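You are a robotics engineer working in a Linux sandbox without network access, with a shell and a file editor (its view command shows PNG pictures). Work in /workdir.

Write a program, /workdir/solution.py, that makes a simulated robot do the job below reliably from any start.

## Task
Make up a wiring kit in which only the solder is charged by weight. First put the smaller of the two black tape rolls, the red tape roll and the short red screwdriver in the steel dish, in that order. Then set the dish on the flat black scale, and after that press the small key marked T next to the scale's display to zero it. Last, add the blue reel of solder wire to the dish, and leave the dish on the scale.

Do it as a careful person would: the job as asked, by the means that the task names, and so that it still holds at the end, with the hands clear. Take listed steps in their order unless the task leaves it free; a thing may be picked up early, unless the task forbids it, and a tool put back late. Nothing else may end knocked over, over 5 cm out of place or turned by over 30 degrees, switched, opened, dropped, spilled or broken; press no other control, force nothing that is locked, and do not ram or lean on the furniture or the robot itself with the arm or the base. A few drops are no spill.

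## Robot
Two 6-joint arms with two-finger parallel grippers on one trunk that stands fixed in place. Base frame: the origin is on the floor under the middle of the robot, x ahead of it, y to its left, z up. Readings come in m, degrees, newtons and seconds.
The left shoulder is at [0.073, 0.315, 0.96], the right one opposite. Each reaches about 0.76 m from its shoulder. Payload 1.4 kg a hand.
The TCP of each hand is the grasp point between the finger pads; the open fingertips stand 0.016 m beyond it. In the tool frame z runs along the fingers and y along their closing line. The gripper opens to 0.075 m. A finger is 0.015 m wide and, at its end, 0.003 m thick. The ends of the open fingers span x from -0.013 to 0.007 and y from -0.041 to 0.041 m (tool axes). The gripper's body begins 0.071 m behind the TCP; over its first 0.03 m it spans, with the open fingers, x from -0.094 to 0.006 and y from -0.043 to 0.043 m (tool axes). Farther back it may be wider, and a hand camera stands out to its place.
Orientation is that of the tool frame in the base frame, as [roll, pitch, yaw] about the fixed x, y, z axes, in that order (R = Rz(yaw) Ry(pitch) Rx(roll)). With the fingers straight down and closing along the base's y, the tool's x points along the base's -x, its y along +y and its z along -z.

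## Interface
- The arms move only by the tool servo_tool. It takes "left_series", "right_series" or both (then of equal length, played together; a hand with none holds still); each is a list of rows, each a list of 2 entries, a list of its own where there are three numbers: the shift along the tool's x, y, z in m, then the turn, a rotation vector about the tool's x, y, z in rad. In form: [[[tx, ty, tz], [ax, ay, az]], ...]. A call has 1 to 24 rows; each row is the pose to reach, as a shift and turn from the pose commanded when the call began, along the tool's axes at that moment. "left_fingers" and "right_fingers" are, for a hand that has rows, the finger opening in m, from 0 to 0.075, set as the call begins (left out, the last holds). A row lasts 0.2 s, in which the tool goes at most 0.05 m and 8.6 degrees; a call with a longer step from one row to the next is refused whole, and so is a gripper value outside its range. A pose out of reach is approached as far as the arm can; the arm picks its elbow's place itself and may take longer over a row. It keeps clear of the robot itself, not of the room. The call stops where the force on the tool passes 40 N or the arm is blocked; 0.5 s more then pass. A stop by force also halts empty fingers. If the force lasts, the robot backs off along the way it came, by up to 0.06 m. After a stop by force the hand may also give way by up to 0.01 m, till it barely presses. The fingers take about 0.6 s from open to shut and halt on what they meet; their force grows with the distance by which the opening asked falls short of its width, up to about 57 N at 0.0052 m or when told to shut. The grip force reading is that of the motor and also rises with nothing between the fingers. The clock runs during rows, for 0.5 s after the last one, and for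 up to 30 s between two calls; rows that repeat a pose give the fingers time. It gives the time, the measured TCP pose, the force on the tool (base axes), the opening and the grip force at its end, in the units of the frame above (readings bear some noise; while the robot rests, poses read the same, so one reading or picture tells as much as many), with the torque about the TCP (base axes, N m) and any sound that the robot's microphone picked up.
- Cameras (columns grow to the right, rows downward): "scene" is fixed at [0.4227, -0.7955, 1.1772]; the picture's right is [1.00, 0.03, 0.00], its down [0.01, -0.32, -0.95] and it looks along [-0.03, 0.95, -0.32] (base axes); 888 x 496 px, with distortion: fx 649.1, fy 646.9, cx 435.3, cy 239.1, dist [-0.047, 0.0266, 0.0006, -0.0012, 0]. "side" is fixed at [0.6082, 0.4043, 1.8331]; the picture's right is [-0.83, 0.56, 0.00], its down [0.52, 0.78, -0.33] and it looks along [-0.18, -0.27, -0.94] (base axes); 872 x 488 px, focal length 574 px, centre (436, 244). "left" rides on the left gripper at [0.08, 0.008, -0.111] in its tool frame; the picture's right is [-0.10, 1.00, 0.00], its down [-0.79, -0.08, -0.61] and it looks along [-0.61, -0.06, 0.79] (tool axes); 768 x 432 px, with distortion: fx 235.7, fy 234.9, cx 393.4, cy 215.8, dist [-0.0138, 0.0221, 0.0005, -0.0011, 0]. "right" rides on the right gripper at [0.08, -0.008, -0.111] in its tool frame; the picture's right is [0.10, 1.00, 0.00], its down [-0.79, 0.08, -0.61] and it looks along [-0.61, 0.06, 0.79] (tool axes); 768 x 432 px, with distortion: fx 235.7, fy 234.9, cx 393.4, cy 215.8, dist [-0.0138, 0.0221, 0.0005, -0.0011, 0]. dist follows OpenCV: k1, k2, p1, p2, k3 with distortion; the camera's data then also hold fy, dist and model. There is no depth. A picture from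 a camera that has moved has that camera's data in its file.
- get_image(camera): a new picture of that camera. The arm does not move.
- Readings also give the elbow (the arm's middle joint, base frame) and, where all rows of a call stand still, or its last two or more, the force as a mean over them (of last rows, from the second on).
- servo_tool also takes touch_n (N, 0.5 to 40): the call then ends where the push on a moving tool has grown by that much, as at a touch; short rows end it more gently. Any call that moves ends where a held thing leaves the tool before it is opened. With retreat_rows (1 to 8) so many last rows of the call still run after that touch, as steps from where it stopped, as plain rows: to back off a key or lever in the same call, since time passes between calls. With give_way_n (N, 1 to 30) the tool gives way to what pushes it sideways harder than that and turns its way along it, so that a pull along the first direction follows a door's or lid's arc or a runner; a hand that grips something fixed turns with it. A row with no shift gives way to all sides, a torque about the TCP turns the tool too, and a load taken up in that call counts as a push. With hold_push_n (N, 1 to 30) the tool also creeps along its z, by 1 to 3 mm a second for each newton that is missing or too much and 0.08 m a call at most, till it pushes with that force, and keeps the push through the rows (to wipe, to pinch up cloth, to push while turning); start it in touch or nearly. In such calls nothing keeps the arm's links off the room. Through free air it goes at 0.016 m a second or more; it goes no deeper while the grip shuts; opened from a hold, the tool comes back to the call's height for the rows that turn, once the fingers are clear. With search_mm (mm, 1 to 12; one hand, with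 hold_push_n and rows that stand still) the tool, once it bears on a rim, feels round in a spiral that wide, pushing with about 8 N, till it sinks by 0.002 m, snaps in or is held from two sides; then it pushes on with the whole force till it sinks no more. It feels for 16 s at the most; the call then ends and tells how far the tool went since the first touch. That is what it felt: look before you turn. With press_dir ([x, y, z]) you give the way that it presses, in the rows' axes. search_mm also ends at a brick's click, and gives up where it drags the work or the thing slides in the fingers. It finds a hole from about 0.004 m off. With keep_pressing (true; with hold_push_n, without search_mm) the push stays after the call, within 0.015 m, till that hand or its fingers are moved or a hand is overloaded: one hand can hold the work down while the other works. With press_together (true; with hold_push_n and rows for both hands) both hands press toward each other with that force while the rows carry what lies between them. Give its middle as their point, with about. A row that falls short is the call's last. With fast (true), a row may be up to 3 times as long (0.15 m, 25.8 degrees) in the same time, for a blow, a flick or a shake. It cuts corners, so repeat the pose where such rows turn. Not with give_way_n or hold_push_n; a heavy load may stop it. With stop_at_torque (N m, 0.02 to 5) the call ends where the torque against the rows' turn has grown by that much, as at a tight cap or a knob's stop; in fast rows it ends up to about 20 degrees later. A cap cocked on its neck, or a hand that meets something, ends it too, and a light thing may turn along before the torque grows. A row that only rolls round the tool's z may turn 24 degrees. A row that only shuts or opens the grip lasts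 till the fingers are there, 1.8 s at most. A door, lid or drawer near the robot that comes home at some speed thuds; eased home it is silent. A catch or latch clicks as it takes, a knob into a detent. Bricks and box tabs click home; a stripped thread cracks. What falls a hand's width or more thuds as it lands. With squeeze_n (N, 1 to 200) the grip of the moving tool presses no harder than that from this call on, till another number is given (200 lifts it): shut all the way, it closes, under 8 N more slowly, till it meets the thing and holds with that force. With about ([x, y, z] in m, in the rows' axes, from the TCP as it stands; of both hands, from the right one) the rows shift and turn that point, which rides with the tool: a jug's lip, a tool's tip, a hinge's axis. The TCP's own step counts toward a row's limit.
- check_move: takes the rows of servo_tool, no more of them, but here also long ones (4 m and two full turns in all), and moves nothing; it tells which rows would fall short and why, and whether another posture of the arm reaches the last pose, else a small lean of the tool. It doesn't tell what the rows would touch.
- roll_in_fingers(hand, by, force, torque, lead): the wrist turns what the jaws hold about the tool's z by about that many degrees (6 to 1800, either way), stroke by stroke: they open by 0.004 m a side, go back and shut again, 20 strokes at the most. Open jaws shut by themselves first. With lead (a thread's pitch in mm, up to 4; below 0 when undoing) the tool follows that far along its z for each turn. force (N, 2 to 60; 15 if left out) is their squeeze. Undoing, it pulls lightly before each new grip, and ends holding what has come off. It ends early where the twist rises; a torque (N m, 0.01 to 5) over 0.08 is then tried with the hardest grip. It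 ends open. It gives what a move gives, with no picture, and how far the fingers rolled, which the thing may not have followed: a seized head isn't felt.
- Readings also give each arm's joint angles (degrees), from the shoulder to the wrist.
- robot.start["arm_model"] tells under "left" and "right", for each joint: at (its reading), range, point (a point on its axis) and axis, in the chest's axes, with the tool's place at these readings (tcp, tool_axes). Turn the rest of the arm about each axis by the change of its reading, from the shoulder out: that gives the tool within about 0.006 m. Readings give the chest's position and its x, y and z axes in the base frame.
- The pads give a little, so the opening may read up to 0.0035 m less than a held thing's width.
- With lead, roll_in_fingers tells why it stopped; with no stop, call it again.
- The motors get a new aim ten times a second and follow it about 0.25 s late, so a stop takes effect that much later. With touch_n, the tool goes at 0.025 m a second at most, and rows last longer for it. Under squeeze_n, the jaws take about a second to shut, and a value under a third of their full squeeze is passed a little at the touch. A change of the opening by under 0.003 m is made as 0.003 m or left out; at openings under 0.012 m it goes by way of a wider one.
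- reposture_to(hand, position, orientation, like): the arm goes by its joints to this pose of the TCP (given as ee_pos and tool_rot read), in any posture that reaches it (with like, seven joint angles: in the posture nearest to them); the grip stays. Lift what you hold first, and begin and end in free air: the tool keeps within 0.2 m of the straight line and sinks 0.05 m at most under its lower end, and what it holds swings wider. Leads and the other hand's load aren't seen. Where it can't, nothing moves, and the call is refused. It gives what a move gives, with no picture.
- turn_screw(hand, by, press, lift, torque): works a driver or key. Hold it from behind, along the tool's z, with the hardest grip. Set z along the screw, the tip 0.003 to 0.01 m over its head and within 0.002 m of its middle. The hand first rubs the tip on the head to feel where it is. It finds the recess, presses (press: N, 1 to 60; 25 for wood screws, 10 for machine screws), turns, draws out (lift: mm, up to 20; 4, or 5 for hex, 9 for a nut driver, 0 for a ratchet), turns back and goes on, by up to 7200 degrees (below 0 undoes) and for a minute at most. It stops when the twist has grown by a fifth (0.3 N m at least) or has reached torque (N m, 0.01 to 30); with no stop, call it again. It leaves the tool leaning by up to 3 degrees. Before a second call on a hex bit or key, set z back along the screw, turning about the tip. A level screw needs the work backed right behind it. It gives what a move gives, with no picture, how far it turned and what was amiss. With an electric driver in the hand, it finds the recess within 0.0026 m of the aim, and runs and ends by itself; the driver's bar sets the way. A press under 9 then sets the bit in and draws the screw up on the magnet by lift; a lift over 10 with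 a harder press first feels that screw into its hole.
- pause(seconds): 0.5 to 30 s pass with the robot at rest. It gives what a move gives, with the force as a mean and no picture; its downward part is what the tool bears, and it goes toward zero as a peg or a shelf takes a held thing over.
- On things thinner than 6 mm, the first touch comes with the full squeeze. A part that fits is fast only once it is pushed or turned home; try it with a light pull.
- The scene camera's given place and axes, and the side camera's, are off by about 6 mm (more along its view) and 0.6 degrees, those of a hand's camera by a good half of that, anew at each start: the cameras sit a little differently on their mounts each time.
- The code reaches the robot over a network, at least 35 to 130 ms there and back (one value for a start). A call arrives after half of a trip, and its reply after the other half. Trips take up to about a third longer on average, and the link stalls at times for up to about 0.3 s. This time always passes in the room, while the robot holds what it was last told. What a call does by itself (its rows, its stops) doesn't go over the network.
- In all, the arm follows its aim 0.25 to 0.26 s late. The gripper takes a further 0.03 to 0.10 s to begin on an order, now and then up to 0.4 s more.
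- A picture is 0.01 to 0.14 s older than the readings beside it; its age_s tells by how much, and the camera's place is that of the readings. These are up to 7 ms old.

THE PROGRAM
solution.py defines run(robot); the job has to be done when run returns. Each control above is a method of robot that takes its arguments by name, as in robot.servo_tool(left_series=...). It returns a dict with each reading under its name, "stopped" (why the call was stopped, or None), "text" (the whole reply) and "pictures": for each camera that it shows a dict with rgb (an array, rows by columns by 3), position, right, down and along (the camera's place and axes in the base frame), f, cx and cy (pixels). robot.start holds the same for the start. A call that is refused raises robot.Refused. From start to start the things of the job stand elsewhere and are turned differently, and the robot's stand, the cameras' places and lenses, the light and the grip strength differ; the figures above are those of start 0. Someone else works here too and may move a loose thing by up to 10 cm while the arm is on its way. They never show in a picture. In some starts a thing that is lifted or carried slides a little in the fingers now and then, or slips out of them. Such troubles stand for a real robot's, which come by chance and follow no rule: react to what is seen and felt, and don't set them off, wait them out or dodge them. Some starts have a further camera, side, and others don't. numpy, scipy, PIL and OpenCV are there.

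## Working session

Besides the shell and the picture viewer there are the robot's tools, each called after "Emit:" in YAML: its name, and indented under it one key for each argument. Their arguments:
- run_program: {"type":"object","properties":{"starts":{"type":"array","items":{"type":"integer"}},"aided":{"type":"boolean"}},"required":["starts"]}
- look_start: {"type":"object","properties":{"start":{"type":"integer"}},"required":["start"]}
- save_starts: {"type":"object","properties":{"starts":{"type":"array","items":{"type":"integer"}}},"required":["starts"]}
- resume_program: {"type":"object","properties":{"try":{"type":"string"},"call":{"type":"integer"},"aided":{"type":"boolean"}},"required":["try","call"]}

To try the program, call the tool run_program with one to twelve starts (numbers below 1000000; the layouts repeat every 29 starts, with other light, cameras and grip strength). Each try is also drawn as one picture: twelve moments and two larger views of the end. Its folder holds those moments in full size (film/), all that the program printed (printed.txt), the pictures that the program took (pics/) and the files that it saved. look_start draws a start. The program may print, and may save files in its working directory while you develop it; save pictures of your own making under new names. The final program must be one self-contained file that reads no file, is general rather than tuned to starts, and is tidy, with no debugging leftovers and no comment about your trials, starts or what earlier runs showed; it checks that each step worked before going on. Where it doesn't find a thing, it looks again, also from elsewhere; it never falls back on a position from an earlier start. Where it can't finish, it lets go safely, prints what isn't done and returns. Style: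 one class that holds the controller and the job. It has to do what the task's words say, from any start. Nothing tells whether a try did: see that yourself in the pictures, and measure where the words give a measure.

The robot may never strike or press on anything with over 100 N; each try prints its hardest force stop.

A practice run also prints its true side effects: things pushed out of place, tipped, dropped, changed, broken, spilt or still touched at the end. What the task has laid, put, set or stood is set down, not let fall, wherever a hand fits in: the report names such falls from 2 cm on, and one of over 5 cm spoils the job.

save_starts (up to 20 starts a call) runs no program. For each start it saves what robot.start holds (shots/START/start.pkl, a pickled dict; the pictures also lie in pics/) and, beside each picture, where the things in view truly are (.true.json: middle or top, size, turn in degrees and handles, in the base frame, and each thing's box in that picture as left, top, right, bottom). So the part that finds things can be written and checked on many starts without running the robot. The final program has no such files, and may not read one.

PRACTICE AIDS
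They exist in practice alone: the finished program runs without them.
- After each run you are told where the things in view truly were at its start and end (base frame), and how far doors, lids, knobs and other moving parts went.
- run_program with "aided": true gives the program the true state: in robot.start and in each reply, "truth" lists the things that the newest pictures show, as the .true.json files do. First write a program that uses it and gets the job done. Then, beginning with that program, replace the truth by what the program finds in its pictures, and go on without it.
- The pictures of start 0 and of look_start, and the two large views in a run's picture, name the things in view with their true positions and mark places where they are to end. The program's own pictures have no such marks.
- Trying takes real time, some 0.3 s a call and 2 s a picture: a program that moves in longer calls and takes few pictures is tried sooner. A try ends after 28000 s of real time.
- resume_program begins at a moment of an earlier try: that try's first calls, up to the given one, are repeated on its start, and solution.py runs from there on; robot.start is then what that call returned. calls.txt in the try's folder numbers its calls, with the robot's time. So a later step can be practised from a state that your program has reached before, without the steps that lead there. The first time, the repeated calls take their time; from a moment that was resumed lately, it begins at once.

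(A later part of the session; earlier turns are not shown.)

```bash
cd /workdir && cat src/g_plan.py
```

```text
    # -------------------------------------------------------------- planning

    def contents(self):
        """The things that lie in the dish."""
        loose = [name for name in KIT + ["reel"] if not self.held or self.held.name != name]
        return [name for name in loose if norm((self.poses[name] - self.poses["dish"])[:2, 3]) < DISH_RIM - 0.01]

    def dish_on_scale(self):
        middle = (np.linalg.inv(self.poses["scale"]) @ self.poses["dish"])[:3, 3] - SCALE_MIDDLE
        return (np.abs(middle[:2]) < 0.035).all()

    def load(self, hand):
        """A list with the points of what this hand holds, in the tool frame."""
        return [transform(self.held.pose, THINGS[self.held.name].solid)] if self.holds(hand) else []

    def outline(self, hand, gap):
        return np.concatenate([gripper_outline(gap)] + [points[::7] for points in self.load(hand)])

    def obstacles(self, *ignored):
        """The clutter and the things of the job, as far as they are at rest."""
        if self.held:
            ignored += (self.held.name, *(self.contents() if self.held.name == "dish" else []))
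        solids = [transform(pose, THINGS[name].solid) for name, pose in self.poses.items() if name not in ignored]
        fence = fence_behind(self.poses["scale"], self.outward)
        return KDTree(np.concatenate([self.clutter, fence] + solids), compact_nodes=False, balanced_tree=False)

    def strain(self, hand, poses):
        """A cost for poses near the joints' limits or with the elbow nearly straight; it soars out of reach."""
        angles, margin = inverse(self.arms[hand], poses)
        stretch = np.maximum(50 - np.degrees(angles[..., 2]), 0) / 10
        return stretch ** 2 + np.maximum(1 - margin / 12, 0) ** 2 * 3 + np.maximum(3 - margin, 0) * 5

    def goal_costs(self, hand, goals, gap, *ignored):
        """How awkward each goal is for the hand to come down to."""
        costs = np.maximum(self.strain(hand, goals), self.strain(hand, self.above(hand, goals, HOVER)))
        for failed in self.failed:
            costs += 3 * np.exp(-(norm(difference(goals, failed) * [20, 20, 20, 2, 2, 2], axis=1)) ** 2)
        near = costs < costs.min() + 30
        costs[near] += crowding(goals[near], self.outline(hand, gap), self.obstacles(*ignored), self.bench, 0.018).sum(1)
        return np.where(near, costs, np.inf)

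    def travel(self, hand, goal):
        """Go to the goal by a way that is no higher than it must be to clear everything."""
        arm, start = self.arms[hand], self.tool(hand)
        shares = np.r_[0, 0, 0, np.linspace(0, 1, 13), 1, 1, 1]
        raised = np.r_[0.25, 0.5, 0.75, np.ones(13), 2 / 3, 1 / 3, 0]
        if self.holds(hand) and self.held.name == "dish":
            line = blend(start, goal, shares[:, None])
        else:
            line = np.r_[[start], self.arc(hand, start, goal)][np.int32(np.round(12 * shares))]
        line[-4:] = goal
        lowest = min(start[2, 3], goal[2, 3])
        rise, pull = lattice(np.arange(0, 0.15, 0.015), [0, 0.03, 0.07]).T[:, :, None, None]
        inward = unit((arm.points[0] - line[:, :3, 3]) * [1, 1, 0])
        paths = shifted(line, raised[:, None] * (np.maximum(lowest + rise - line[:, 2:3, 3], 0) * UP + pull * inward))
        costs = self.strain(hand, paths).max(1) + 15 * (rise + pull).ravel()
        closeness = crowding(paths, self.outline(hand, self.gap(hand)), self.obstacles(), self.bench, 0.04)
        costs += (3 * closeness.max(2) + closeness.sum(2) / 8).sum(1)
        self.servo(hand, self.command_for(hand, paths[costs.argmin()]), 0.08 if self.holds(hand) else 0.15)

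    def viewpoint(self, hand, target, radius, earlier):
        """A free pose from which the hand's camera sees the target well, from another side than the earlier views."""
        arm, tool = self.arms[hand], self.tool(hand)
        spread = np.linspace(-0.14, 0.14, 8)
        places = lattice(target[0] + spread, target[1] + spread, self.bench + np.array([0.14, 0.18]))[:, None]
        turns = bearing(target - arm.points[0]) + np.arange(-90, 91, 30)
        if self.holds(hand):
            turns = level_pose([0, 0, 0], turns - bearing(tool[:3, 1]) + 90) @ tool
        else:
            turns = tool_pose([0, 0, 0], *lattice(turns, [0, 15, 30], [-25, 0, 25]).T)
        poses = make_pose(turns[:, :3, :3], places).reshape(-1, 4, 4)
        camera = Record(pose=arm.mount, lens=arm.view.lens, dist=arm.view.dist, rgb=arm.view.rgb)
        clear = clear_part(camera, arm.mount, gripper_parts(self.gap(hand)) + self.load(hand))
        seen = sample(clear, project(camera, transform(np.linalg.inv(poses), target + ring(radius + 0.01, 12)))).mean(1)
        offsets = (poses @ arm.mount)[:, :3, 3] - target
        costs = -4 * seen ** 3 * np.sqrt(view_worth(offsets))
        costs += 0.3 * norm(difference(poses, tool) * [3, 3, 3, 1, 1, 1], axis=1)
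        for view in earlier:
            costs += 8 * np.maximum(0.55 - norm(unit(offsets) - unit(view.pose[:3, 3] - target), axis=1), 0)
        best = np.argsort(costs)[:1200]
        poses, obstacles = poses[best], self.obstacles()
        costs = costs[best] + self.strain(hand, poses)
        costs += crowding(poses, self.outline(hand, self.gap(hand)), obstacles, self.bench, 0.04).sum(1)
        sight = target + offsets[best, None] * np.linspace(0.3, 0.8, 12)[:, None]
        costs += 2 * np.isfinite(obstacles.query(sight, distance_upper_bound=0.012)[0]).any(1)
        return poses[costs.argmin()]

    def nearest_hand(self, point):
        return min(SIDES, key=lambda hand: norm(self.arms[hand].points[0] - point))

    def plan_grasp(self, name):
        """Hand, pose and opening to take a thing from its sides, with the fingertips just over what it lies on."""
        thing, pose = THINGS[name], self.poses[name]
        hand, opening = self.nearest_hand(self.poses["dish"][:3, 3]), min(2 * thing.radius + 0.02, OPEN)
        if thing.turns == 1:
            angles = lattice(np.arange(0, 360, 10), np.arange(0, 45, 8), [0])
        else:
            angles = lattice(bearing(pose[:3, 0]) + np.array([-5, 0, 5, 180]), np.arange(0, 58, 3), np.arange(-12, 13, 6))
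        turns = tool_pose([0, 0, 0], *angles.T)
        tips = transform(turns, lattice([FINGER[0][1], FINGER_BACK], [-opening / 2, opening / 2], [FINGER[0][0]]) - PAD)[..., 2].min(1)
        middle = pose[:3, 3] + (0.004 * pose[:3, 0] if thing.turns > 1 else 0)
        grasps = shifted(turns, middle + np.outer(0.004 - thing.height - tips, UP) - turns[:, :3, :3] @ PAD)
        costs = self.goal_costs(hand, grasps, opening, name) + (angles[:, 1] / 30) ** 2 + (angles[:, 2] / 12) ** 2
        if name == "reel":
            wire = transform(np.linalg.inv(grasps) @ pose, WIRE)
            room = np.maximum(thing.radius - np.abs(wire[..., 1]), wire[..., 0] - FINGER_BACK).min(1)
            costs += (np.maximum(0.02 - room, 0) / 0.005) ** 2
        return hand, grasps[costs.argmin()], opening

    def pinches(self, dish):
        """Poses with the dish's wall between the fingers: a row for each place on the rim, a column for each grip."""
        around, side, lean = np.moveaxis(lattice(np.arange(0, 360, 15), [-1, 1], np.arange(0, 31, 10)).reshape(24, -1, 3), -1, 0)
        wall = ((DISH_RIM + DISH_FLOOR) / 2 - 0.003) * direction(around) - DISH_DEPTH / 2 * UP
        turns = tool_pose([0, 0, 0], around + 90 * side, lean, -DISH_FLARE * side)
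        return dish @ shifted(turns, wall - turns[..., :3, :3] @ PAD)

    def plan_pinch(self):
        """Hand, pose and opening to take the dish by its wall such that it can be set on the scale as well."""
        opening, plans = 0.03, []
        here, there = self.pinches(self.poses["dish"]), self.pinches(self.seats_on_scale()[0, 0])
        for hand in SIDES:
            take, leave = (self.goal_costs(hand, poses.reshape(-1, 4, 4), opening, "dish").reshape(poses.shape[:2])
                           + self.strain(hand, shifted(poses, 0.08 * UP)) / 3 for poses in (here, there))
            costs = take + leave.min(0)
            plans.append((costs.min(), hand, here.reshape(-1, 4, 4)[costs.argmin()], opening))
        return min(plans, key=lambda plan: plan[0])[1:]

    def seats_on_scale(self):
        """Poses for the dish on the scale, a little away from display and key: a row for each spot, a column for each turn."""
        spots = SCALE_MIDDLE + patch([0, -0.012], [0.015, 0.005, 0.025]) + THINGS["dish"].height * UP
        seats = level_pose(transform(self.poses["scale"], spots)[:, None], np.arange(0, 360, 10))
        return seats @ make_pose(self.poses["dish"][:3, :3], [0, 0, 0])

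    def seats_in_dish(self, name):
        """Poses for a thing in the dish: the rolls side by side at its far wall, the screwdriver on them, the reel beside."""
        thing, dish = THINGS[name], self.poses["dish"]
        black, red = self.poses["black tape"][:3, 3], self.poses["red tape"][:3, 3]
        if name == "screwdriver":
            turns = bearing(black - red) + np.array([0, -8, 8])
            rest = 0.003 * unit(red - black)
            return np.r_[level_pose(red + rest + 0.013 * UP, turns), level_pose(black + 0.013 * UP, turns + 180)]
        spots = patch(*[np.arange(-0.04, 0.041, 0.001)] * 2)
        room = DISH_FLOOR - norm(spots, axis=1)
        spots = transform(dish, spots + (thing.height - DISH_DEPTH) * UP)
        for other in self.contents():
            solid = transform(self.poses[other], THINGS[other].solid)
            room = np.minimum(room, cdist(spots[:, :2], solid[:, :2]).min(1))
        if name in ROLL_SIDES:
            wish = direction(bearing(dish[:3, 3]) + self.outward * ROLL_SIDES[name])
            room = np.minimum(room, thing.radius + 0.003) + 0.2 * spots @ wish
        elif room.max() < thing.radius - 0.004 and norm(self.poses["screwdriver"][:3, 3] - red) > 0.025:
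            return level_pose(red + thing.height * UP, np.arange(0, 360, 10))
        return level_pose(spots[room.argmax()], np.arange(0, 360, 10))

    def plan_release(self, seats, *ignored):
        """Hand, pose and opening to leave the held thing at one of these poses."""
        hand = self.held.hand
        goals, opening = seats.reshape(-1, 4, 4) @ np.linalg.inv(self.held.pose), self.gap(hand) + 0.012
        costs = self.goal_costs(hand, goals, opening, *ignored) + 0.5 * norm(difference(goals, self.tool(hand))[:, 3:], axis=1)
        return hand, goals[costs.argmin()], opening

    def plan_press(self):
        """Hand, pose and opening to set the shut fingers' tips on the key."""
        key = transform(self.poses["scale"], KEY[None])[0]
        hand, angles = self.nearest_hand(key), lattice(np.arange(0, 360, 15), [0, 8, 16, 24], [-16, -8, 0, 8, 16])
        turns = tool_pose([0, 0, 0], *angles.T)
        goals = shifted(turns, key - turns[:, :3, :3] @ [0.001, 0, FINGER[0][0]])
        costs = self.goal_costs(hand, goals, 0, "scale") + (norm(angles[:, 1:], axis=1) / 15) ** 2
        costs += crowding(goals, gripper_outline(0), self.obstacles("scale"), 0, 0.04).sum(1) / 4
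        return hand, goals[costs.argmin()], 0
```

```bash
cd /workdir && cat src/h_job.py
```

```text
    # --------------------------------------------------------------- finding

    def take_stock(self):
        """Survey the bench, find the things of the job and map the rest."""
        views = []
        for variant in range(3):
            views = sorted(views + self.survey(variant), key=lambda view: view.hand)
            self.calibrate(views)
            for view in views:
                add_channels(view, self.bench)
            found = {name: search(thing, views, region(*WORKSPACE, self.levels(name)[:2]), 0.003)
                     for name, thing in THINGS.items()}
            missing = [name for name, (_, score) in found.items() if score < 0.45]
            if not missing:
                break
        else:
            raise RuntimeError("nowhere to be seen: " + ", ".join(missing))
        self.poses = {name: pose for name, (pose, _) in found.items()}
        self.poses["dish"] = refine(THINGS["dish"].cues, self.poses["dish"], views, [0.001] * 3 + [0.02, 0.02, 0])[0]
        self.bench = np.median([pose[2, 3] - THINGS[name].height for name, pose in self.poses.items()])
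        self.outward = np.sign(self.poses["scale"][1, 3] - self.poses["dish"][1, 3])
        self.clutter = find_clutter(views, self.bench)
        for name, pose in self.poses.items():
            distance = KDTree(transform(pose, THINGS[name].solid)[:, :2]).query(self.clutter[:, :2])[0]
            self.clutter = self.clutter[(distance > 0.007) | (self.clutter[:, 2] > pose[2, 3] + 0.04)]

    def levels(self, name):
        """Heights at which a thing's origin may be: on the bench, or on one or two flat things."""
        return self.bench + THINGS[name].height + np.array([0, 0.016, 0.033])

    def note_pose(self, name, pose):
        """Remember where a thing is; what it carries goes with it."""
        motion = pose @ np.linalg.inv(self.poses[name])
        carries = name == "dish" or name == "scale" and self.dish_on_scale()
        for each in {name, "dish", *self.contents()} if carries else {name}:
            self.poses[each] = motion @ self.poses[each]

    def confirm(self, name, view):
        """Whether this view shows the thing where it is thought to be; small shifts are taken over."""
        cues = SCALE_OUTLINE if name == "scale" and self.held else THINGS[name].cues
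        pose, score = refine(cues, self.poses[name], [view], [0.002, 0.002, 0, 0, 0, 0])
        needed = 0.36 if name == "screwdriver" else 0.5         # the hand sees the screwdriver end on
        if score < needed or norm(pose[:3, 3] - self.poses[name][:3, 3]) > 0.006:
            return False
        self.note_pose(name, blend(self.poses[name], pose, 0.7))
        return True

    def find(self, hand, name):
        """Look for a thing around its last known place from several sides, ever wider. Returns the views."""
        thing, before = THINGS[name], self.poses[name]
        views, middle, levels = [], before[:3, 3], self.levels(name)
        levels = np.r_[before[2, 3], levels[np.abs(levels - before[2, 3]) > 0.006]]
        for count in range(5):
            self.travel(hand, self.viewpoint(hand, middle, thing.radius, views))
            views.append(self.look(hand))
            reach = 0.13 + 0.04 * count
            pose, score = search(thing, views, region(before[:2, 3] - reach, before[:2, 3] + reach, levels))
            if score > 0.55:
                if count:
                    self.note_pose(name, make_pose(before[:3, :3], pose[:3, 3]) if name == "dish" else pose)
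                    return views
                middle = pose[:3, 3]
        raise RuntimeError(f"the {name} is not to be seen")

    def inspect_dish(self, hand, expected):
        """Find the dish and its contents anew; expected things that do not show in it are looked for around it."""
        views = self.find(hand, "dish")
        dish, unseen = self.poses["dish"], []
        for name in self.contents():
            thing = THINGS[name]
            places = region([-DISH_FLOOR] * 2, [DISH_FLOOR] * 2, thing.height - DISH_DEPTH + np.array([0, 0.014]))
            places = places[norm(places[:, :2], axis=1) < DISH_FLOOR - thing.radius + 0.004]
            pose, score = search(thing, views, transform(dish, places))
            if score > 0.45:
                self.poses[name] = pose
            elif score < 0.35 and name in expected:
                unseen.append(name)
        for name in unseen:
            self.find(hand, name)

    # -------------------------------------------------------------- handling

    def approach(self, name, plan):
        """Hover over the planned goal at a thing, make sure the thing is still there, and plan anew if it is not."""
        trusted = False
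        for _ in range(TRIES):
            hand, goal, opening = plan()
            before = self.poses[name]
            for other in SIDES:
                if other != hand:
                    self.withdraw(other)
            self.travel(hand, self.above(hand, goal, HOVER))
            if not self.held:
                self.fingers(hand, opening)
            self.settle(hand, self.above(hand, goal, HOVER), 0.003)
            if self.confirm(name, self.look(hand)) or trusted:
                return hand, self.poses[name] @ np.linalg.inv(before) @ goal, opening
            self.find(hand, name)
            trusted = norm(self.poses[name][:3, 3] - before[:3, 3]) < 0.006
        raise RuntimeError(f"the {name} does not stay in its place")

    def withdraw(self, hand):
        parked = tool_pose(PARKED[hand][:3], *PARKED[hand][3:])
        if norm(self.tool(hand)[:3, 3] - parked[:3, 3]) > 0.05:
            self.travel(hand, parked)

    def lower(self, hand, goal):
        """Come down on the goal in short steps. Returns how far above it the tool was held up."""
        for height in (0.028, 0.012):
            self.settle(hand, self.above(hand, goal, height), 0.002)
        return -self.settle(hand, goal)[2]

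    def rise(self, hand):
        """Take up the weight of what the hand holds, then go up."""
        way = np.array([self.above(hand, self.tool(hand), height) for height in (0, HOVER + 0.005)])
        self.servo(hand, self.command_for(hand, way), 0.04)

    def pick(self, name, plan):
        """Take a thing and lift it, unless it is in the hand already."""
        if self.held:
            if self.held.name == name:
                return
            self.put_back()
        hand, goal, opening = self.approach(name, plan)
        self.zeroed &= name == "reel" or "reel" in self.contents()
        if self.lower(hand, goal) > 0.007:
            self.failed.append(goal)
            raise RuntimeError(f"the fingers meet something on the way to the {name}")
        width = 0.009 if name == "dish" else 2 * THINGS[name].radius
        for gap in (width + 0.003, width - 0.001, 0):
            self.fingers(hand, gap)
        if not max(width - 0.008, 0.0015) < self.gap(hand) < width + 0.004:
            self.failed.append(goal)
            self.fingers(hand, opening)
            raise RuntimeError(f"the fingers missed the {name}")
        grip = np.linalg.inv(self.tool(hand)) @ self.poses[name]
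        grip[1, 3] *= name == "dish"
        self.held = Record(name=name, hand=hand, pose=grip, weight=THINGS[name].weight)
        self.rise(hand)
        self.check_grip()

    def check_grip(self):
        if self.gap(self.held.hand) < 0.0015:
            raise RuntimeError(f"the {self.held.name} has slipped out")

    def set_down(self, hand, goal, opening):
        """Lower the held thing till it rests, let it take its own weight and leave it."""
        self.check_grip()
        short = self.lower(hand, shifted(goal, -0.002 * UP))
        if short > 0.03 and not any(norm(failed[:3, 3] - goal[:3, 3]) < 0.03 for failed in self.failed[-2:]):
            self.failed.append(goal)
            raise RuntimeError(f"the {self.held.name} meets something on its way down")
        if short > 0.003:
            self.settle(hand, shifted(goal, (short - 0.001) * UP))
        self.note_pose(self.held.name, goal @ self.held.pose)
        self.held = None
        self.servo(hand, [self.command_for(hand, self.tool(hand))], 0.03)
        self.fingers(hand, opening)
        self.rise(hand)
        self.fingers(hand, OPEN)

    def recover(self):
        """After a mishap: get the hand clear, and find again what it has lost."""
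        hand, lost = self.active, None
        if self.held and self.gap(hand) < 0.0015:
            lost = self.held.name
            below = (self.tool(hand) @ self.held.pose)[:3, 3] - self.poses[lost][:3, 3]
            self.note_pose(lost, shifted(self.poses[lost], below * [1, 1, 0]))
            self.held = None
        if not self.held and self.gap(hand) > 0.0015:
            self.fingers(hand, self.gap(hand) + 0.01)
        if self.tool(hand)[2, 3] < self.bench + 0.1:
            self.rise(hand)
        if lost:
            self.fingers(hand, OPEN)
            if lost == "dish":
                self.inspect_dish(hand, KIT)
            else:
                self.find(hand, lost)

    # --------------------------------------------------------------- the job

    def put_in_dish(self, name):
        self.pick(name, lambda: self.plan_grasp(name))
        hand, goal, opening = self.approach("dish", lambda: self.plan_release(self.seats_in_dish(name)))
        self.set_down(hand, goal, opening)
        self.inspect_dish(hand, [name])
        if name not in self.contents():
            raise RuntimeError(f"the {name} did not stay in the dish")

    def move_dish(self):
        self.pick("dish", self.plan_pinch)
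        hand, goal, _ = self.approach("scale", lambda: self.plan_release(self.seats_on_scale(), "scale"))
        self.set_down(hand, goal, 0.03)
        self.inspect_dish(hand, KIT)
        if not self.dish_on_scale():
            raise RuntimeError("the dish does not stand on the scale")

    def zero_scale(self):
        hand, goal, _ = self.approach("scale", self.plan_press)
        self.lower(hand, shifted(goal, 0.004 * UP))
        self.settle(hand, shifted(goal, -0.008 * UP))
        self.rise(hand)
        self.fingers(hand, OPEN)
        views = self.find(hand, "scale")
        self.zeroed = shows_zero(self.poses["scale"], views)
        if not self.zeroed:
            raise RuntimeError("the display does not show zero")

    def undone(self):
        """The steps that are still to do, in their order."""
        inside = self.contents() if self.poses else []
        steps = {f"put the {name} in the dish": partial(self.put_in_dish, name) for name in KIT if name not in inside}
        if not (self.poses and self.dish_on_scale()):
            steps["set the dish on the scale"] = self.move_dish
        if not self.zeroed:
            steps["zero the scale"] = self.zero_scale
        if "reel" not in inside:
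            steps["add the solder reel to the dish"] = partial(self.put_in_dish, "reel")
        return steps

    def attempt(self, action):
        """Whether an action ran through; if not, say why."""
        try:
            action()
        except (RuntimeError, self.robot.Refused) as mishap:
            print("Mishap:", mishap)
            return False
        return True

    def put_back(self):
        """Set the held thing down where it was taken."""
        hand, goal, opening = self.plan_release(self.poses[self.held.name])
        self.travel(hand, shifted(goal, HOVER * UP))
        self.set_down(hand, goal, opening)

    def work(self):
        if self.attempt(self.take_stock):
            mishaps = 0
            while self.undone() and mishaps < MISHAPS:
                if not self.attempt(next(iter(self.undone().values()))):
                    mishaps += 1
                    self.attempt(self.recover)
            if self.held:
                self.attempt(self.put_back)
            for hand in SIDES:
                self.attempt(partial(self.withdraw, hand))
        print("Not done: " + "; ".join(self.undone()) if self.undone() else "The wiring kit is made up.")


def run(robot):
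    WiringKit(robot).work()
```

```bash
cd /workdir && cat build.py && cat exp/e2.py && ls tools runs 2>/dev/null | head -80; ls; nproc
```

```text
"""build.py [experiment.py]: solution.py = parts (+ recorder and experiment)"""
import sys, glob
src=''.join(open(f).read() for f in sorted(glob.glob('/workdir/src/*.py')))
open('/workdir/core.py','w').write(src)
if len(sys.argv)>1:
    if sys.argv[1]=='-': sys.exit()
    src+='\n\nimport sys; sys.path.insert(0,"/workdir/tools")\nfrom hook import Recorder\n'+open(sys.argv[1]).read()
open('/workdir/solution.py','w').write(src)
from tracer import traced
def run(robot):
    traced(globals(),robot,Recorder,lambda k:k.work())
runs:
003_start0
004_start0
004_start2
004_start3
004_start9
005_start0
005_start7
006_start0
007_start0
008_start1
008_start12
008_start19
008_start25
008_start3
008_start9
009_start1
009_start12
009_start19
009_start3
009_start9
010_start0
010_start19
011_start0
012_start0
013_start0
014_start0
014_start1
014_start19
014_start3
015_start0
015_start3
015_start34
015_start35
015_start41
015_start46
015_start47
015_start52
016_start0
017_start0

tools:
__pycache__
ba.py
cache.py
calls.py
crops.py
dev.py
disp.py
dry.py
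dry.sh
fr.py
geo.py
hmap.py
hook.py
kin.py
lg.sh
lk.py
lows.sh
mont.py
mv.py
path.py
reg.py
sd.py
slide.py
sum.py
summ.py
tips.py
tracer.py
build.py
core.py
exp
pics
runs
shots
solution.py
src
start0
tools
view
2
```

```bash
cd /workdir && cat tools/sum.py tools/lows.sh tools/lg.sh tools/hmap.py tools/disp.py tools/dry.sh tools/dry.py tools/mv.py tools/calls.py
```

```text
import sys,pickle,glob,re,os,numpy as np
# sum.py 015 : one summary per traced try
def name(t):
    n=t['name']
    return ('black' if min(sorted(t['size'])[1:])<0.05 else 'red') if n=='insulating tape' else {'short screwdriver':'driver','solder reel':'reel','steel parts dish':'dish','kitchen scale':'scale'}.get(n,n)
for d in sorted(sum((glob.glob(f'/workdir/runs/{a}*') for a in sys.argv[1:]),[]),key=lambda d:(d.split('/')[-1][:3],int(d.split('start')[-1]))):
    if not os.path.exists(d+'/log.pkl'): print(d,'no log'); continue
    L=pickle.load(open(d+'/log.pkl','rb')); T={}; first={}; moved={}; prev={}
    for i,(n,k,r) in enumerate(L):
        for t in r.get('truth') or []:
            m=name(t); c=np.array(t['centre'])*1e3; T[m]=t; first.setdefault(m,c)
            if m in prev and np.linalg.norm(c-prev[m])>8 and 'left_ee_pos' in r and 'string' not in m:
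                near=min(np.linalg.norm(np.array(r[h+'_ee_pos'])*1e3-c) for h in('left','right'))
                if abs(c[2]-prev[m][2])<3 and near>60 and not(m in('black','red','driver','reel','dish') and c[2]>first[m][2]+8): moved.setdefault(m,[]).append(i)
            prev[m]=c
    log=open(d+'/log.txt').read().splitlines()
    s=f"{os.path.basename(d)} L{int(d.split('start')[-1])%29} calls {len(L)} t {L[-1][2].get('time_s',0):.0f}"
    if 'dish' in T:
        D=np.array(T['dish']['centre'])*1e3; S=np.array(T['scale']['centre'])*1e3
        s+=f" dish off {np.linalg.norm((D-S)[:2]):.0f} z{D[2]:.0f} t{T['dish']['tilt']} |"
        for m in('black','red','driver','reel'):
            c=np.array(T[m]['centre'])*1e3-D; s+=f" {m} r{np.linalg.norm(c[:2]):.0f} z{c[2]:+.0f} t{T[m]['tilt']}"
        s+=''.join(f" | {m} off {np.linalg.norm(prev[m]-first[m]):.0f}" for m in prev if m not in('black','red','driver','reel','dish') and 'string' not in m and np.linalg.norm(prev[m]-first[m])>10)
    print(s, 'MOVED '+str(moved) if moved else '')
    for l in log:
        if 'PRINT' in l and 'made up' not in l or 'Error' in l: print('    ',re.sub(r' \d+s\] PRINT( Mishap:)?',']',l)[:140])
for d in $(ls -d /workdir/runs/$1*); do echo -n "$(basename $d): "; grep -E "  lower |>pick|>set_down|>zero|confirm.*False" $d/log.txt | sed -E 's/^\[[0-9]+ [0-9]+s\] +//' | awk '/^>pick/{printf " | %s",substr($2,1,3); next} /^>set_down/{printf " >"; next} /^>zero/{printf " | key"; next} /^confirm/{printf " !%s",substr($2,1,3); next} {printf " %.0f",$NF*1000}'; echo; done
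#!/bin/bash
# lg.sh run from to [grep -v pattern]
sed 's/^\[\([0-9]*\) [0-9]*s\]/\1/' /workdir/runs/$1/log.txt | awk -v a=${2:-0} -v b=${3:-9999} '$1>=a && $1<=b' | grep -v "${4:-XXXX}" | sed 's/ \+/ /g; s/0\.\([0-9]\{3\}\)[0-9]/.\1/g' | cut -c1-170
import sys; sys.path[:0]=['/workdir/tools']
from dev import *
ims=[]
for run in sys.argv[1:]:
    S=pickle.load(open(f'/workdir/runs/{run}/stock.pkl','rb')); C=S['clutter']; H=np.zeros((150,260))
    ij=np.int32(np.round((C[:,:2]-WORKSPACE[0])/.004)); np.maximum.at(H,(ij[:,0].clip(0,149),ij[:,1].clip(0,259)),C[:,2]-S['bench'])
    im=cv2.applyColorMap(np.uint8(H/.16*255),cv2.COLORMAP_TURBO); im[H==0]=40
    im=cv2.resize(im,None,fx=2.5,fy=2.5,interpolation=cv2.INTER_NEAREST)
    for n,p in S['poses'].items():
        for q in transform(p,THINGS[n].solid)[::5]: cv2.circle(im,np.int32((q[1::-1]-WORKSPACE[0][::-1])/.0016),0,(255,255,255))
    ims.append(np.ascontiguousarray(im[::-1,::-1]))
mont(ims,2,'/workdir/view/a.png',1,sys.argv[1:])
import sys; sys.path[:0]=['/workdir/tools']
from dev import *
# rectified displays of all looks that show them
out=[]
for d in sorted(sum((glob.glob(f'/workdir/runs/{a}*') for a in sys.argv[1:]),[])):
    run=os.path.basename(d); Ls=pickle.load(open(d+'/looks.pkl','rb')); L=pickle.load(open(d+'/log.pkl','rb'))
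    idx=[]
    for i,l in enumerate(Ls):
        px=project(Record(**l),transform(l['poses']['scale'],box_edge(.03,.012,0,0)))
        if (px>0).all() and (px<[768,432]).all() and norm(l['pose'][:3,3]-l['poses']['scale'][:3,3])<.3: idx.append(i)
    for i in idx[:9]:
        v=looks(run,[i])[0]; p,s=refine(THINGS['scale'].cues,v.poses['scale'],[v],[.002,.002,0,0,0,.03])
        if s<.55: continue
        face=plane_grid((-0.032,-0.014),(0.032,0.014),0.0005,0)
        out.append((run,i,s,sample(v.channels['light'],project(v,transform(p,face)))))
pickle.dump(out,open('/tmp/disp.pkl','wb'))
mont([cv2.cvtColor(np.uint8(np.clip(o[3][::-1]*230,0,255)),cv2.COLOR_GRAY2BGR) for o in out],10,'/workdir/view/a.png',1,[f'{o[0][9:]}.{o[1]}' for o in out])
python3 /tmp/dry.py runs/$1 2>&1 | grep  'plan\|REACH\|PRINT\|Err\|look' | sed 's/ \+/ /g; s/res=.*//; s/0\.\([0-9]\{3\}\)[0-9]/.\1/g'| cut -c1-150 | awk '/look/{printf " %s",$7; next}{printf "\n%s",$0}'
import sys; sys.path[:0]=['/workdir/tools']
from dev import *; import tracer
run=sys.argv[1]
R,k0,V=calibrated(run)
D=Dry(R.start); D.log=[]; D.truth={}; t0=time.time(); D.note=lambda *a: print(f'{time.time()-t0:.0f}s',*a) if 'settle' not in a[0] and 'fingers' not in a[0] else 0
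K=WiringKit; core.STIFFNESS=1e9
def look(s,h):
    a=s.arms[h]; a.view=V[0]; return Record(pose=s.tool(h)@a.mount,support=0,angles=s.angles(h))
K.look=look; K.confirm=lambda *a:True; K.grips=lambda *a:True
def fingers(s,h,o): D.r[h+'_finger_gap']=o or D.r[h+'_finger_gap']; D.r[h+'_gripper_force']=0; s.reply=D.r
K.fingers=fingers
op=K.pick
def pick(s,n,p): op(s,n,p); fingers(s,s.held.hand,2*THINGS[n].radius*(n!='dish'))

def find(s,h,n):
    W=[]
    for i in range(2): s.travel(h,s.viewpoint(h,s.poses[n][:3,3],THINGS[n].radius,W)); W.append(s.look(h))
K.find=find
K.survey=lambda s,v:V; K.inspect_dish=lambda s,h,e:s.find(h,'dish'); core.shows_zero=lambda *a:True
def cal(s,v):
    s.landmarks=k0.landmarks
    for h in SIDES: s.park(h); s.arms[h].view=V[0]
K.calibrate=cal
F=os.path.abspath(run+'/found2.pkl'); memo=pickle.load(open(F,'rb')) if os.path.exists(F) else {}; osr=core.search
def srch(t,*a):
    n=[k for k in THINGS if THINGS[k] is t][0]
    if n not in memo: memo[n]=osr(t,*a); pickle.dump(memo,open(F,'wb'))
    return memo[n]
core.search=srch
os.chdir('/tmp'); tracer.install(K,D,vars(core))
k=K(D); k.work()
pickle.dump(D.path,open('/tmp/path.pkl','wb'))
import sys,pickle,numpy as np
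# mv.py run [min mm] [name filter]: calls at which things moved
L=pickle.load(open(f'/workdir/runs/{sys.argv[1]}/log.pkl','rb')); last={}; th=float(sys.argv[2]) if len(sys.argv)>2 else 4
for i,(n,k,r) in enumerate(L):
    for t in r.get('truth') or []:
        nm=t['name']
        if nm=='insulating tape': nm='black' if max(t['size'][:2])<0.05 else 'red'
        if 'string' in nm or 'pliers handle' in nm or 'button' in nm: continue
        if len(sys.argv)>3:
            if not any(w in nm for w in sys.argv[3].split(',')): continue
        elif nm in('black','red','short screwdriver','solder reel','steel parts dish'): continue
        c=np.array(t['centre'])*1e3
        if nm in last and np.linalg.norm(c-last[nm][1])>th: print(f'{last[nm][2]}->{i}',nm,(c-last[nm][1]).round(),c.round(),'tilt',t.get('tilt')); last[nm]=[i,c,i]
        last.setdefault(nm,[i,c,i])[2]=i
import sys; sys.path[:0]=['/workdir/tools']
from dev import *
# calls.py run hand from to [thing]
L=pickle.load(open(f'/workdir/runs/{sys.argv[1]}/log.pkl','rb')); h=sys.argv[2]
for i in range(int(sys.argv[3]),int(sys.argv[4])+1):
    n,k,r=L[i]
    if n!='servo_tool' or h+'_series' not in k: continue
    rows=np.array(k[h+'_series']); Rm=Rotation.from_euler('xyz',r[h+'_tool_rot'],degrees=True).as_matrix()
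    t=[f"{t['centre']} t{t.get('tilt')}" for t in r.get('truth') or [] if len(sys.argv)>5 and sys.argv[5] in t['name']]
    print(i,len(rows),'d',Rm@rows[-1,0]*1e3,np.degrees(Rm@rows[-1,1]),'at',np.array(r[h+'_ee_pos'])*1e3,np.degrees(Rm[:2,2]),'q',np.delete(r[h+'_joint angles'],2)[1:5],'Fz',r[h+'_contact_force'][2],'g',r[h+'_finger_gap'],*t,r['stopped'] or '','OOR' if 'out of reach' in r['text'] else '')
```

```bash
cd /workdir && cat tools/tracer.py tools/dev.py; python3 tools/mv.py 015_start35 3 black,red,dish,screwdriver | head -70
```

```text
# development only: logs the steps of the job
import numpy as np, pickle, time, sys, traceback
def install(K,R,G):
    """wrap methods of class K with logging to recorder R; G: globals of the solution"""
    looks=[]; depth=[0]
    def fp(p):
        z=p[:3,2]; h=G['bearing'](p[:3,1])-90
        return f'({p[0,3]:.4f},{p[1,3]:.4f},{p[2,3]:.4f} h{G["wrapped"](h):.0f} lean{np.degrees(np.arcsin(np.clip(z@G["direction"](h),-1,1))):.0f} tilt{-np.degrees(np.arcsin(np.clip(z@G["direction"](h+90),-1,1))):.0f})'
    def f(a):
        if isinstance(a,np.ndarray):
            if a.shape==(4,4): return fp(a) if a[2,2]<0 else f'[{a[0,3]:.4f},{a[1,3]:.4f},{a[2,3]:.4f} y{G["bearing"](a[:3,0]):.0f} t{np.degrees(a[0,2]):.0f},{np.degrees(a[1,2]):.0f}]'
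            return str((a*1000).round(1)) if a.size<=6 else f'<{a.shape}>'
        if isinstance(a,(tuple,)): return ' '.join(f(x) for x in a)
        if isinstance(a,list): return f'<{len(a)}>'
        if isinstance(a,(float,np.floating)): return f'{a:.4f}'
        if isinstance(a,(str,bool,int,np.bool_)): return str(a)
        return ''
    def wrap(name,extra=None,before=False):
        if not hasattr(K,name): return
        g=getattr(K,name)
        def w(s,*a,**k):
            if before: R.note(' '*depth[0]+'>'+name,f(a))
            depth[0]+=1; n=len(R.log)
            try: r=g(s,*a,**k)
            except RuntimeError as e:
                R.note(' '*depth[0]+name,'RAISED',e); raise
            finally: depth[0]-=1
            if not before or extra: R.note(' '*depth[0]+name,f(a),'->',f(r),extra(s,a,r,len(R.log)-n) if extra else '')
            return r
        setattr(K,name,w)
    def lag(s,a,r,n):
        h=a[0]; return f'n={n} lag={f(G["difference"](s.arms[h].command,s.reading(h))[:3])} F={s.reply[h+"_contact_force"]}'
    def look(s,a,r,n):
        d={k:v for k,v in vars(r).items() if k not in('rgb','channels','clear')}
        d.update(call=len(R.log)-1,gap=s.gap(a[0]),load=s.load(a[0]),held=s.held,poses=dict(s.poses),truth=dict(R.truth),errors=s.arms[a[0]].errors,tool=s.tool(a[0]),bench=s.bench,index=sum(1 for x in R.log if x[0]=='get_image'))
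        if s.held: d['held']=G['Record'](**vars(s.held))
        looks.append(d); return f'#{len(looks)-1} s{r.support} q3={np.degrees(r.angles[2]):.0f} res={(s.arms[a[0]].residual*[1e3,1e3,1e3,57,57,57]).round(1)}'
    def stock(s,a,r,n):
        for n,p in s.poses.items(): R.note('  ',n,f(p))
        pickle.dump(dict(poses=s.poses,clutter=s.clutter,bench=s.bench,landmarks=s.landmarks,errors={h:s.arms[h].errors for h in s.arms},outward=s.outward),open('stock.pkl','wb'))
        return f'bench {s.bench:.4f}'
    for n in 'put_in_dish move_dish zero_scale pick set_down approach recover put_back inspect_dish'.split(): wrap(n,before=True)
    for n in 'plan_grasp plan_pinch plan_release plan_press lower confirm'.split(): wrap(n)
    wrap('travel',lambda s,a,r,n:f'n={n} off={f(G["difference"](s.tool(a[0]),a[1])[:3])}')
    wrap('settle',lag); wrap('look',look); wrap('take_stock',stock); wrap('fingers',lambda s,a,r,n:f'gap {s.gap(a[0])} {s.reply[a[0]+"_gripper_force"]}')
    wrap('find',lambda s,a,r,n:f(s.poses[a[1]]),True); wrap('measure_grip',lambda s,a,r,n:f(s.tool(s.held.hand)@s.held.pose) if s.held else 'lost')
    names={id(t.cues):n for n,t in G['THINGS'].items()}
    inside=[0]
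    def wrapf(name):
        g=G[name]
        def w(*a):
            inside[0]+=1; r=g(*a); inside[0]-=1
            if not inside[0]:
                cues=a[0].cues if name=='search' else a[0]
                R.note(' '*depth[0]+name,names.get(id(cues),'?'),f(r[0]),f'{r[1]:.2f}',(f'shift {f(r[0][:3,3]-a[1][:3,3])}' if name=='refine' else f'views {len(a[1])}'))
            return r
        G[name]=w
    wrapf('search'); wrapf('refine'); G['print']=lambda *a:(print(*a),R.note('PRINT',*a))
    return looks
def traced(G,robot,Recorder,body):
    R=Recorder(robot); K=G['WiringKit']; looks=install(K,R,G)
    try: body(K(R))
    except Exception: R.note(traceback.format_exc()); print(traceback.format_exc()[-300:])
    finally: R.save(); pickle.dump(looks,open('looks.pkl','wb'))
import sys, time, pickle, glob, os; sys.path[:0]=['/workdir','/workdir/tools']
import core; from core import *
from hook import *; from mont import mont
np.set_printoptions(linewidth=200,suppress=True,precision=1)
def surveyed(run):
    R=Replay(run); k=WiringKit(R); return R,k,k.survey(0)
class Dry:
    """kinematic stand-in: checks row limits and reach"""
    class Refused(Exception): pass
    def __init__(s,start):
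        s.start=start; s.r=dict(start); s.k=WiringKit(s); s.cmd={h:s.k.reading(h) for h in SIDES}; s.path=[]
    def servo_tool(s,**k):
        s.r=dict(s.r,stopped=None,text='')
        for h in SIDES:
            if h+'_series' not in k: continue
            rows=np.array(k[h+'_series']); assert 1<=len(rows)<=24
            P=s.cmd[h]@make_pose(Rotation.from_rotvec(rows[:,1]).as_matrix(),rows[:,0]); A=np.concatenate([[s.cmd[h]],P]); d=difference(A[1:],A[:-1])
            assert norm(d[:,:3],axis=1).max()<0.05 and np.degrees(norm(d[:,3:],axis=1).max())<8.6,(norm(d[:,:3],axis=1).max(),np.degrees(norm(d[:,3:],axis=1).max()))
            q,m=inverse(s.k.arms[h],P)
            if m.min()<0: print('OUT OF REACH',h,m.min(),P[m.argmin(),:3,3])
            s.cmd[h]=P[-1]; s.path+=[(h,p) for p in P]
            s.r[h+'_ee_pos']=P[-1,:3,3]; s.r[h+'_tool_rot']=Rotation.from_matrix(P[-1,:3,:3]).as_euler('xyz',degrees=True); s.r[h+'_joint angles']=np.insert(np.degrees(q[-1]),2,0)
        return s.r
def calibrated(run,fresh=False):
    f=run+'/cal.pkl'; R=Replay(run); k=WiringKit(R); V=k.survey(0)
    if os.path.exists(f) and not fresh:
        poses,errs,k.landmarks=pickle.load(open(f,'rb'))
        for h in errs: k.arms[h].errors=errs[h]
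        for v,p in zip(V,poses): v.pose=p; v.clear=clear_part(v,nudged(v.mount,errs[v.hand][12:]),gripper_parts(OPEN))
    else:
        k.calibrate(V); pickle.dump(([v.pose for v in V],{h:a.errors for h,a in k.arms.items()},k.landmarks),open(f,'wb'))
    return R,k,V
def later(R,k):
    """remaining looks of a run"""
    out=[]
    while R.i<R.stop:
        n,kw,r=R.L[R.i+1]
        if n=='get_image':
            v=k.look(kw['camera']); v.call=R.i; v.truth=dict(R.truth); out.append(v)
        else: k.reply=getattr(R,n)()
    return out
def bgr(v): return v.rgb[...,::-1].copy()
def up(im): return np.ascontiguousarray(np.swapaxes(im,0,1)[::-1,::-1])
TN={'black tape':'black tape','red tape':'red tape','screwdriver':'short screwdriver','reel':'solder reel','dish':'steel parts dish','scale':'kitchen scale'}
def trueplace(name,tr):
    t=tr[TN[name]]; c=np.array(t['centre']); y=t.get('yaw',0)
    if name=='scale': return np.r_[c+[0,0,0.009]-0.0857*direction(y+90.),y]
    if name=='screwdriver': return np.r_[c-0.028*direction(y+107.)+[0,0,0.0035],y+107]
    if name=='reel': return np.r_[c+[0,0,0.005]-0.0045*direction(float(y)),0]
    return np.r_[c+[0,0,t['size'][2]/2],0]

def pl(pose): return np.r_[pose[:3,3],bearing(pose[:3,0])]
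def perr(pose,tp):
    e=(pl(pose)-tp)*[1e3,1e3,1e3,1]; e[3]=wrapped(e[3]); return e
def looks(run,which=None):
    """the looks of a traced run, with pictures"""
    run=run if '/' in run else '/workdir/runs/'+run
    Ls=pickle.load(open(run+'/looks.pkl','rb')); F=sorted([f for f in glob.glob(run+'/pics/*.png') if not os.path.basename(f).startswith('000')],key=lambda f:int(os.path.basename(f).split('_')[0]))
    off=len(F)-Ls[-1]['index']; out=[]
    for i in (range(len(Ls)) if which is None else which):
        v=Record(**Ls[i]); v.rgb=cv2.imread(F[v.index-1])[...,::-1].copy(); v.n=i
        v.clear=clear_part(v,nudged(v.mount,v.errors[12:]),gripper_parts(v.gap)+v.load); add_channels(v,v.bench); out.append(v)
    return out
def drawn(v,mask=True,things=True):
    im=bgr(v)
    if mask: cv2.drawContours(im,cv2.findContours(np.uint8(v.clear<0.5),cv2.RETR_LIST,cv2.CHAIN_APPROX_NONE)[0],-1,(255,255,0),1)
    for n,p in (v.poses.items() if things else []):
        if v.held and v.held.name==n: p=v.tool@v.held.pose
        th=THINGS[n]; pts={'scale':np.r_[box_edge(.03,.012,0,0),[KEY],SCALE_MIDDLE+box_edge(*SCALE_HALF,0,0)],'screwdriver':np.r_[handle_side(1,0),handle_side(-1,0)]}.get(n,ring(th.radius,24))
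        for q in project(v,transform(p,pts)): cv2.circle(im,np.int32(q.round()),1,(255,0,255),-1)
    return im
def joint_log(run,hand):
    """call, rows, commanded joints (per row), read joints"""
    L=pickle.load(open(f'/workdir/runs/{run}/log.pkl','rb')); k=WiringKit(Record(start=L[0][2])); arm=k.arms[hand]; cmd=arm.command; out=[]
    for i,(n,kw,r) in enumerate(L):
        if n not in('servo_tool','pause'): continue
        k.reply=r
        if n=='pause': P=cmd[None]
        elif hand+'_series' not in kw: continue
        else:
            rows=np.array(kw[hand+'_series']); P=cmd@make_pose(Rotation.from_rotvec(rows[:,1]).as_matrix(),rows[:,0])
        rd=k.reading(hand); cmd=rd if r['stopped'] or 'out of reach' in r['text'] else P[-1]
        q=np.degrees(inverse(arm,np.r_[P,[rd]])[0]); out.append(Record(call=i,c=q[:-1],q=q[-1],raw=np.degrees(k.angles(hand)),t=r['time_s'],reading=rd,command=cmd,reply=r))
    return out,arm
58->59 red [-2.  4.  0.] [550. 299. 768.] tilt 0
61->62 black [-2. -2. 39.] [541. 306. 825.] tilt 1
62->63 black [-86.  11.   8.] [455. 317. 833.] tilt 1
63->64 black [ 6. -1. -2.] [461. 316. 831.] tilt 1
65->66 black [  3.   3. -14.] [464. 319. 817.] tilt 1
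66->67 black [-7. -1. -8.] [457. 318. 809.] tilt 0
67->68 black [1. 0. 3.] [458. 318. 812.] tilt 0
68->69 black [ 7.  2. -8.] [465. 320. 804.] tilt 1
69->70 black [-7. -1. -9.] [458. 319. 795.] tilt 0
70->71 black [ 2.  0. -8.] [460. 319. 787.] tilt 0
89->90 red [6. 3. 0.] [556. 302. 768.] tilt 0
92->93 red [-4.  1. 38.] [552. 303. 806.] tilt 1
93->94 red [-132.   57.   29.] [420. 360. 835.] tilt 1
94->95 red [-4.  0. -5.] [416. 360. 830.] tilt 1
96->97 red [  3.   1. -18.] [419. 361. 812.] tilt 1
97->98 red [  0.  -2. -16.] [419. 359. 796.] tilt 0
98->99 red [  0.   0. -10.] [419. 359. 786.] tilt 0
113->113 screwdriver bit [6. 2. 0.] [732. 247. 771.] tilt 0
113->113 screwdriver bit [6. 2. 0.] [738. 249. 771.] tilt 0
113->113 screwdriver bit [6. 2. 0.] [744. 251. 771.] tilt 0
113->114 screwdriver bit [-18.  -6.   0.] [726. 245. 771.] tilt 0
114->114 screwdriver bit [6. 2. 0.] [732. 247. 771.] tilt 0
114->114 screwdriver bit [6. 2. 0.] [738. 249. 771.] tilt 0
114->114 screwdriver bit [6. 2. 0.] [744. 251. 771.] tilt 0
114->115 screwdriver bit [-18.  -6.   0.] [726. 245. 771.] tilt 0
115->115 screwdriver bit [6. 2. 0.] [732. 247. 771.] tilt 0
115->115 screwdriver bit [6. 2. 0.] [738. 249. 771.] tilt 0
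115->115 screwdriver bit [6. 2. 0.] [744. 251. 771.] tilt 0
115->116 screwdriver bit [-18.  -6.   0.] [726. 245. 771.] tilt 0
116->116 screwdriver bit [6. 2. 0.] [732. 247. 771.] tilt 0
116->116 screwdriver bit [6. 2. 0.] [738. 249. 771.] tilt 0
116->116 screwdriver bit [6. 2. 0.] [744. 251. 771.] tilt 0
116->117 screwdriver bit [-18.  -6.   0.] [726. 245. 771.] tilt 0
117->117 screwdriver bit [6. 2. 0.] [732. 247. 771.] tilt 0
117->117 screwdriver bit [6. 2. 0.] [738. 249. 771.] tilt 0
117->117 screwdriver bit [6. 2. 0.] [744. 251. 771.] tilt 0
117->118 screwdriver bit [-18.  -6.   0.] [726. 245. 771.] tilt 0
118->118 screwdriver bit [6. 2. 0.] [732. 247. 771.] tilt 0
118->118 screwdriver bit [6. 2. 0.] [738. 249. 771.] tilt 0
118->118 screwdriver bit [6. 2. 0.] [744. 251. 771.] tilt 0
118->119 screwdriver bit [-18.  -6.   0.] [726. 245. 771.] tilt 0
119->119 screwdriver bit [6. 2. 0.] [732. 247. 771.] tilt 0
119->119 screwdriver bit [6. 2. 0.] [738. 249. 771.] tilt 0
119->119 screwdriver bit [6. 2. 0.] [744. 251. 771.] tilt 0
119->120 screwdriver bit [-18.  -6.   0.] [726. 245. 771.] tilt 0
120->120 screwdriver bit [6. 2. 0.] [732. 247. 771.] tilt 0
120->120 screwdriver bit [6. 2. 0.] [738. 249. 771.] tilt 0
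120->120 screwdriver bit [6. 2. 0.] [744. 251. 771.] tilt 0
120->121 screwdriver bit [-18.  -6.   0.] [726. 245. 771.] tilt 0
121->121 screwdriver bit [6. 2. 0.] [732. 247. 771.] tilt 0
121->121 screwdriver bit [6. 2. 0.] [738. 249. 771.] tilt 0
121->121 screwdriver bit [6. 2. 0.] [744. 251. 771.] tilt 0
121->122 screwdriver bit [-18.  -6.   0.] [726. 245. 771.] tilt 0
122->122 screwdriver bit [6. 2. 0.] [732. 247. 771.] tilt 0
122->122 screwdriver bit [6. 2. 0.] [738. 249. 771.] tilt 0
122->122 screwdriver bit [6. 2. 0.] [744. 251. 771.] tilt 0
122->123 screwdriver bit [-18.  -6.   0.] [726. 245. 771.] tilt 0
123->123 screwdriver bit [6. 2. 0.] [732. 247. 771.] tilt 0
123->123 screwdriver bit [6. 2. 0.] [738. 249. 771.] tilt 0
123->123 screwdriver bit [6. 2. 0.] [744. 251. 771.] tilt 0
123->124 screwdriver bit [-18.  -6.   0.] [726. 245. 771.] tilt 0
124->124 screwdriver bit [6. 2. 0.] [732. 247. 771.] tilt 0
124->124 screwdriver bit [6. 2. 0.] [738. 249. 771.] tilt 0
124->124 screwdriver bit [6. 2. 0.] [744. 251. 771.] tilt 0
124->125 screwdriver bit [-18.  -6.   0.] [726. 245. 771.] tilt 0
125->125 screwdriver bit [6. 2. 0.] [732. 247. 771.] tilt 0
125->125 screwdriver bit [6. 2. 0.] [738. 249. 771.] tilt 0
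125->125 screwdriver bit [6. 2. 0.] [744. 251. 771.] tilt 0
125->126 screwdriver bit [-18.  -6.   0.] [726. 245. 771.] tilt 0
126->126 screwdriver bit [6. 2. 0.] [732. 247. 771.] tilt 0Exception ignored on flushing sys.stdout:
BrokenPipeError: [Errno 32] Broken pipe
```

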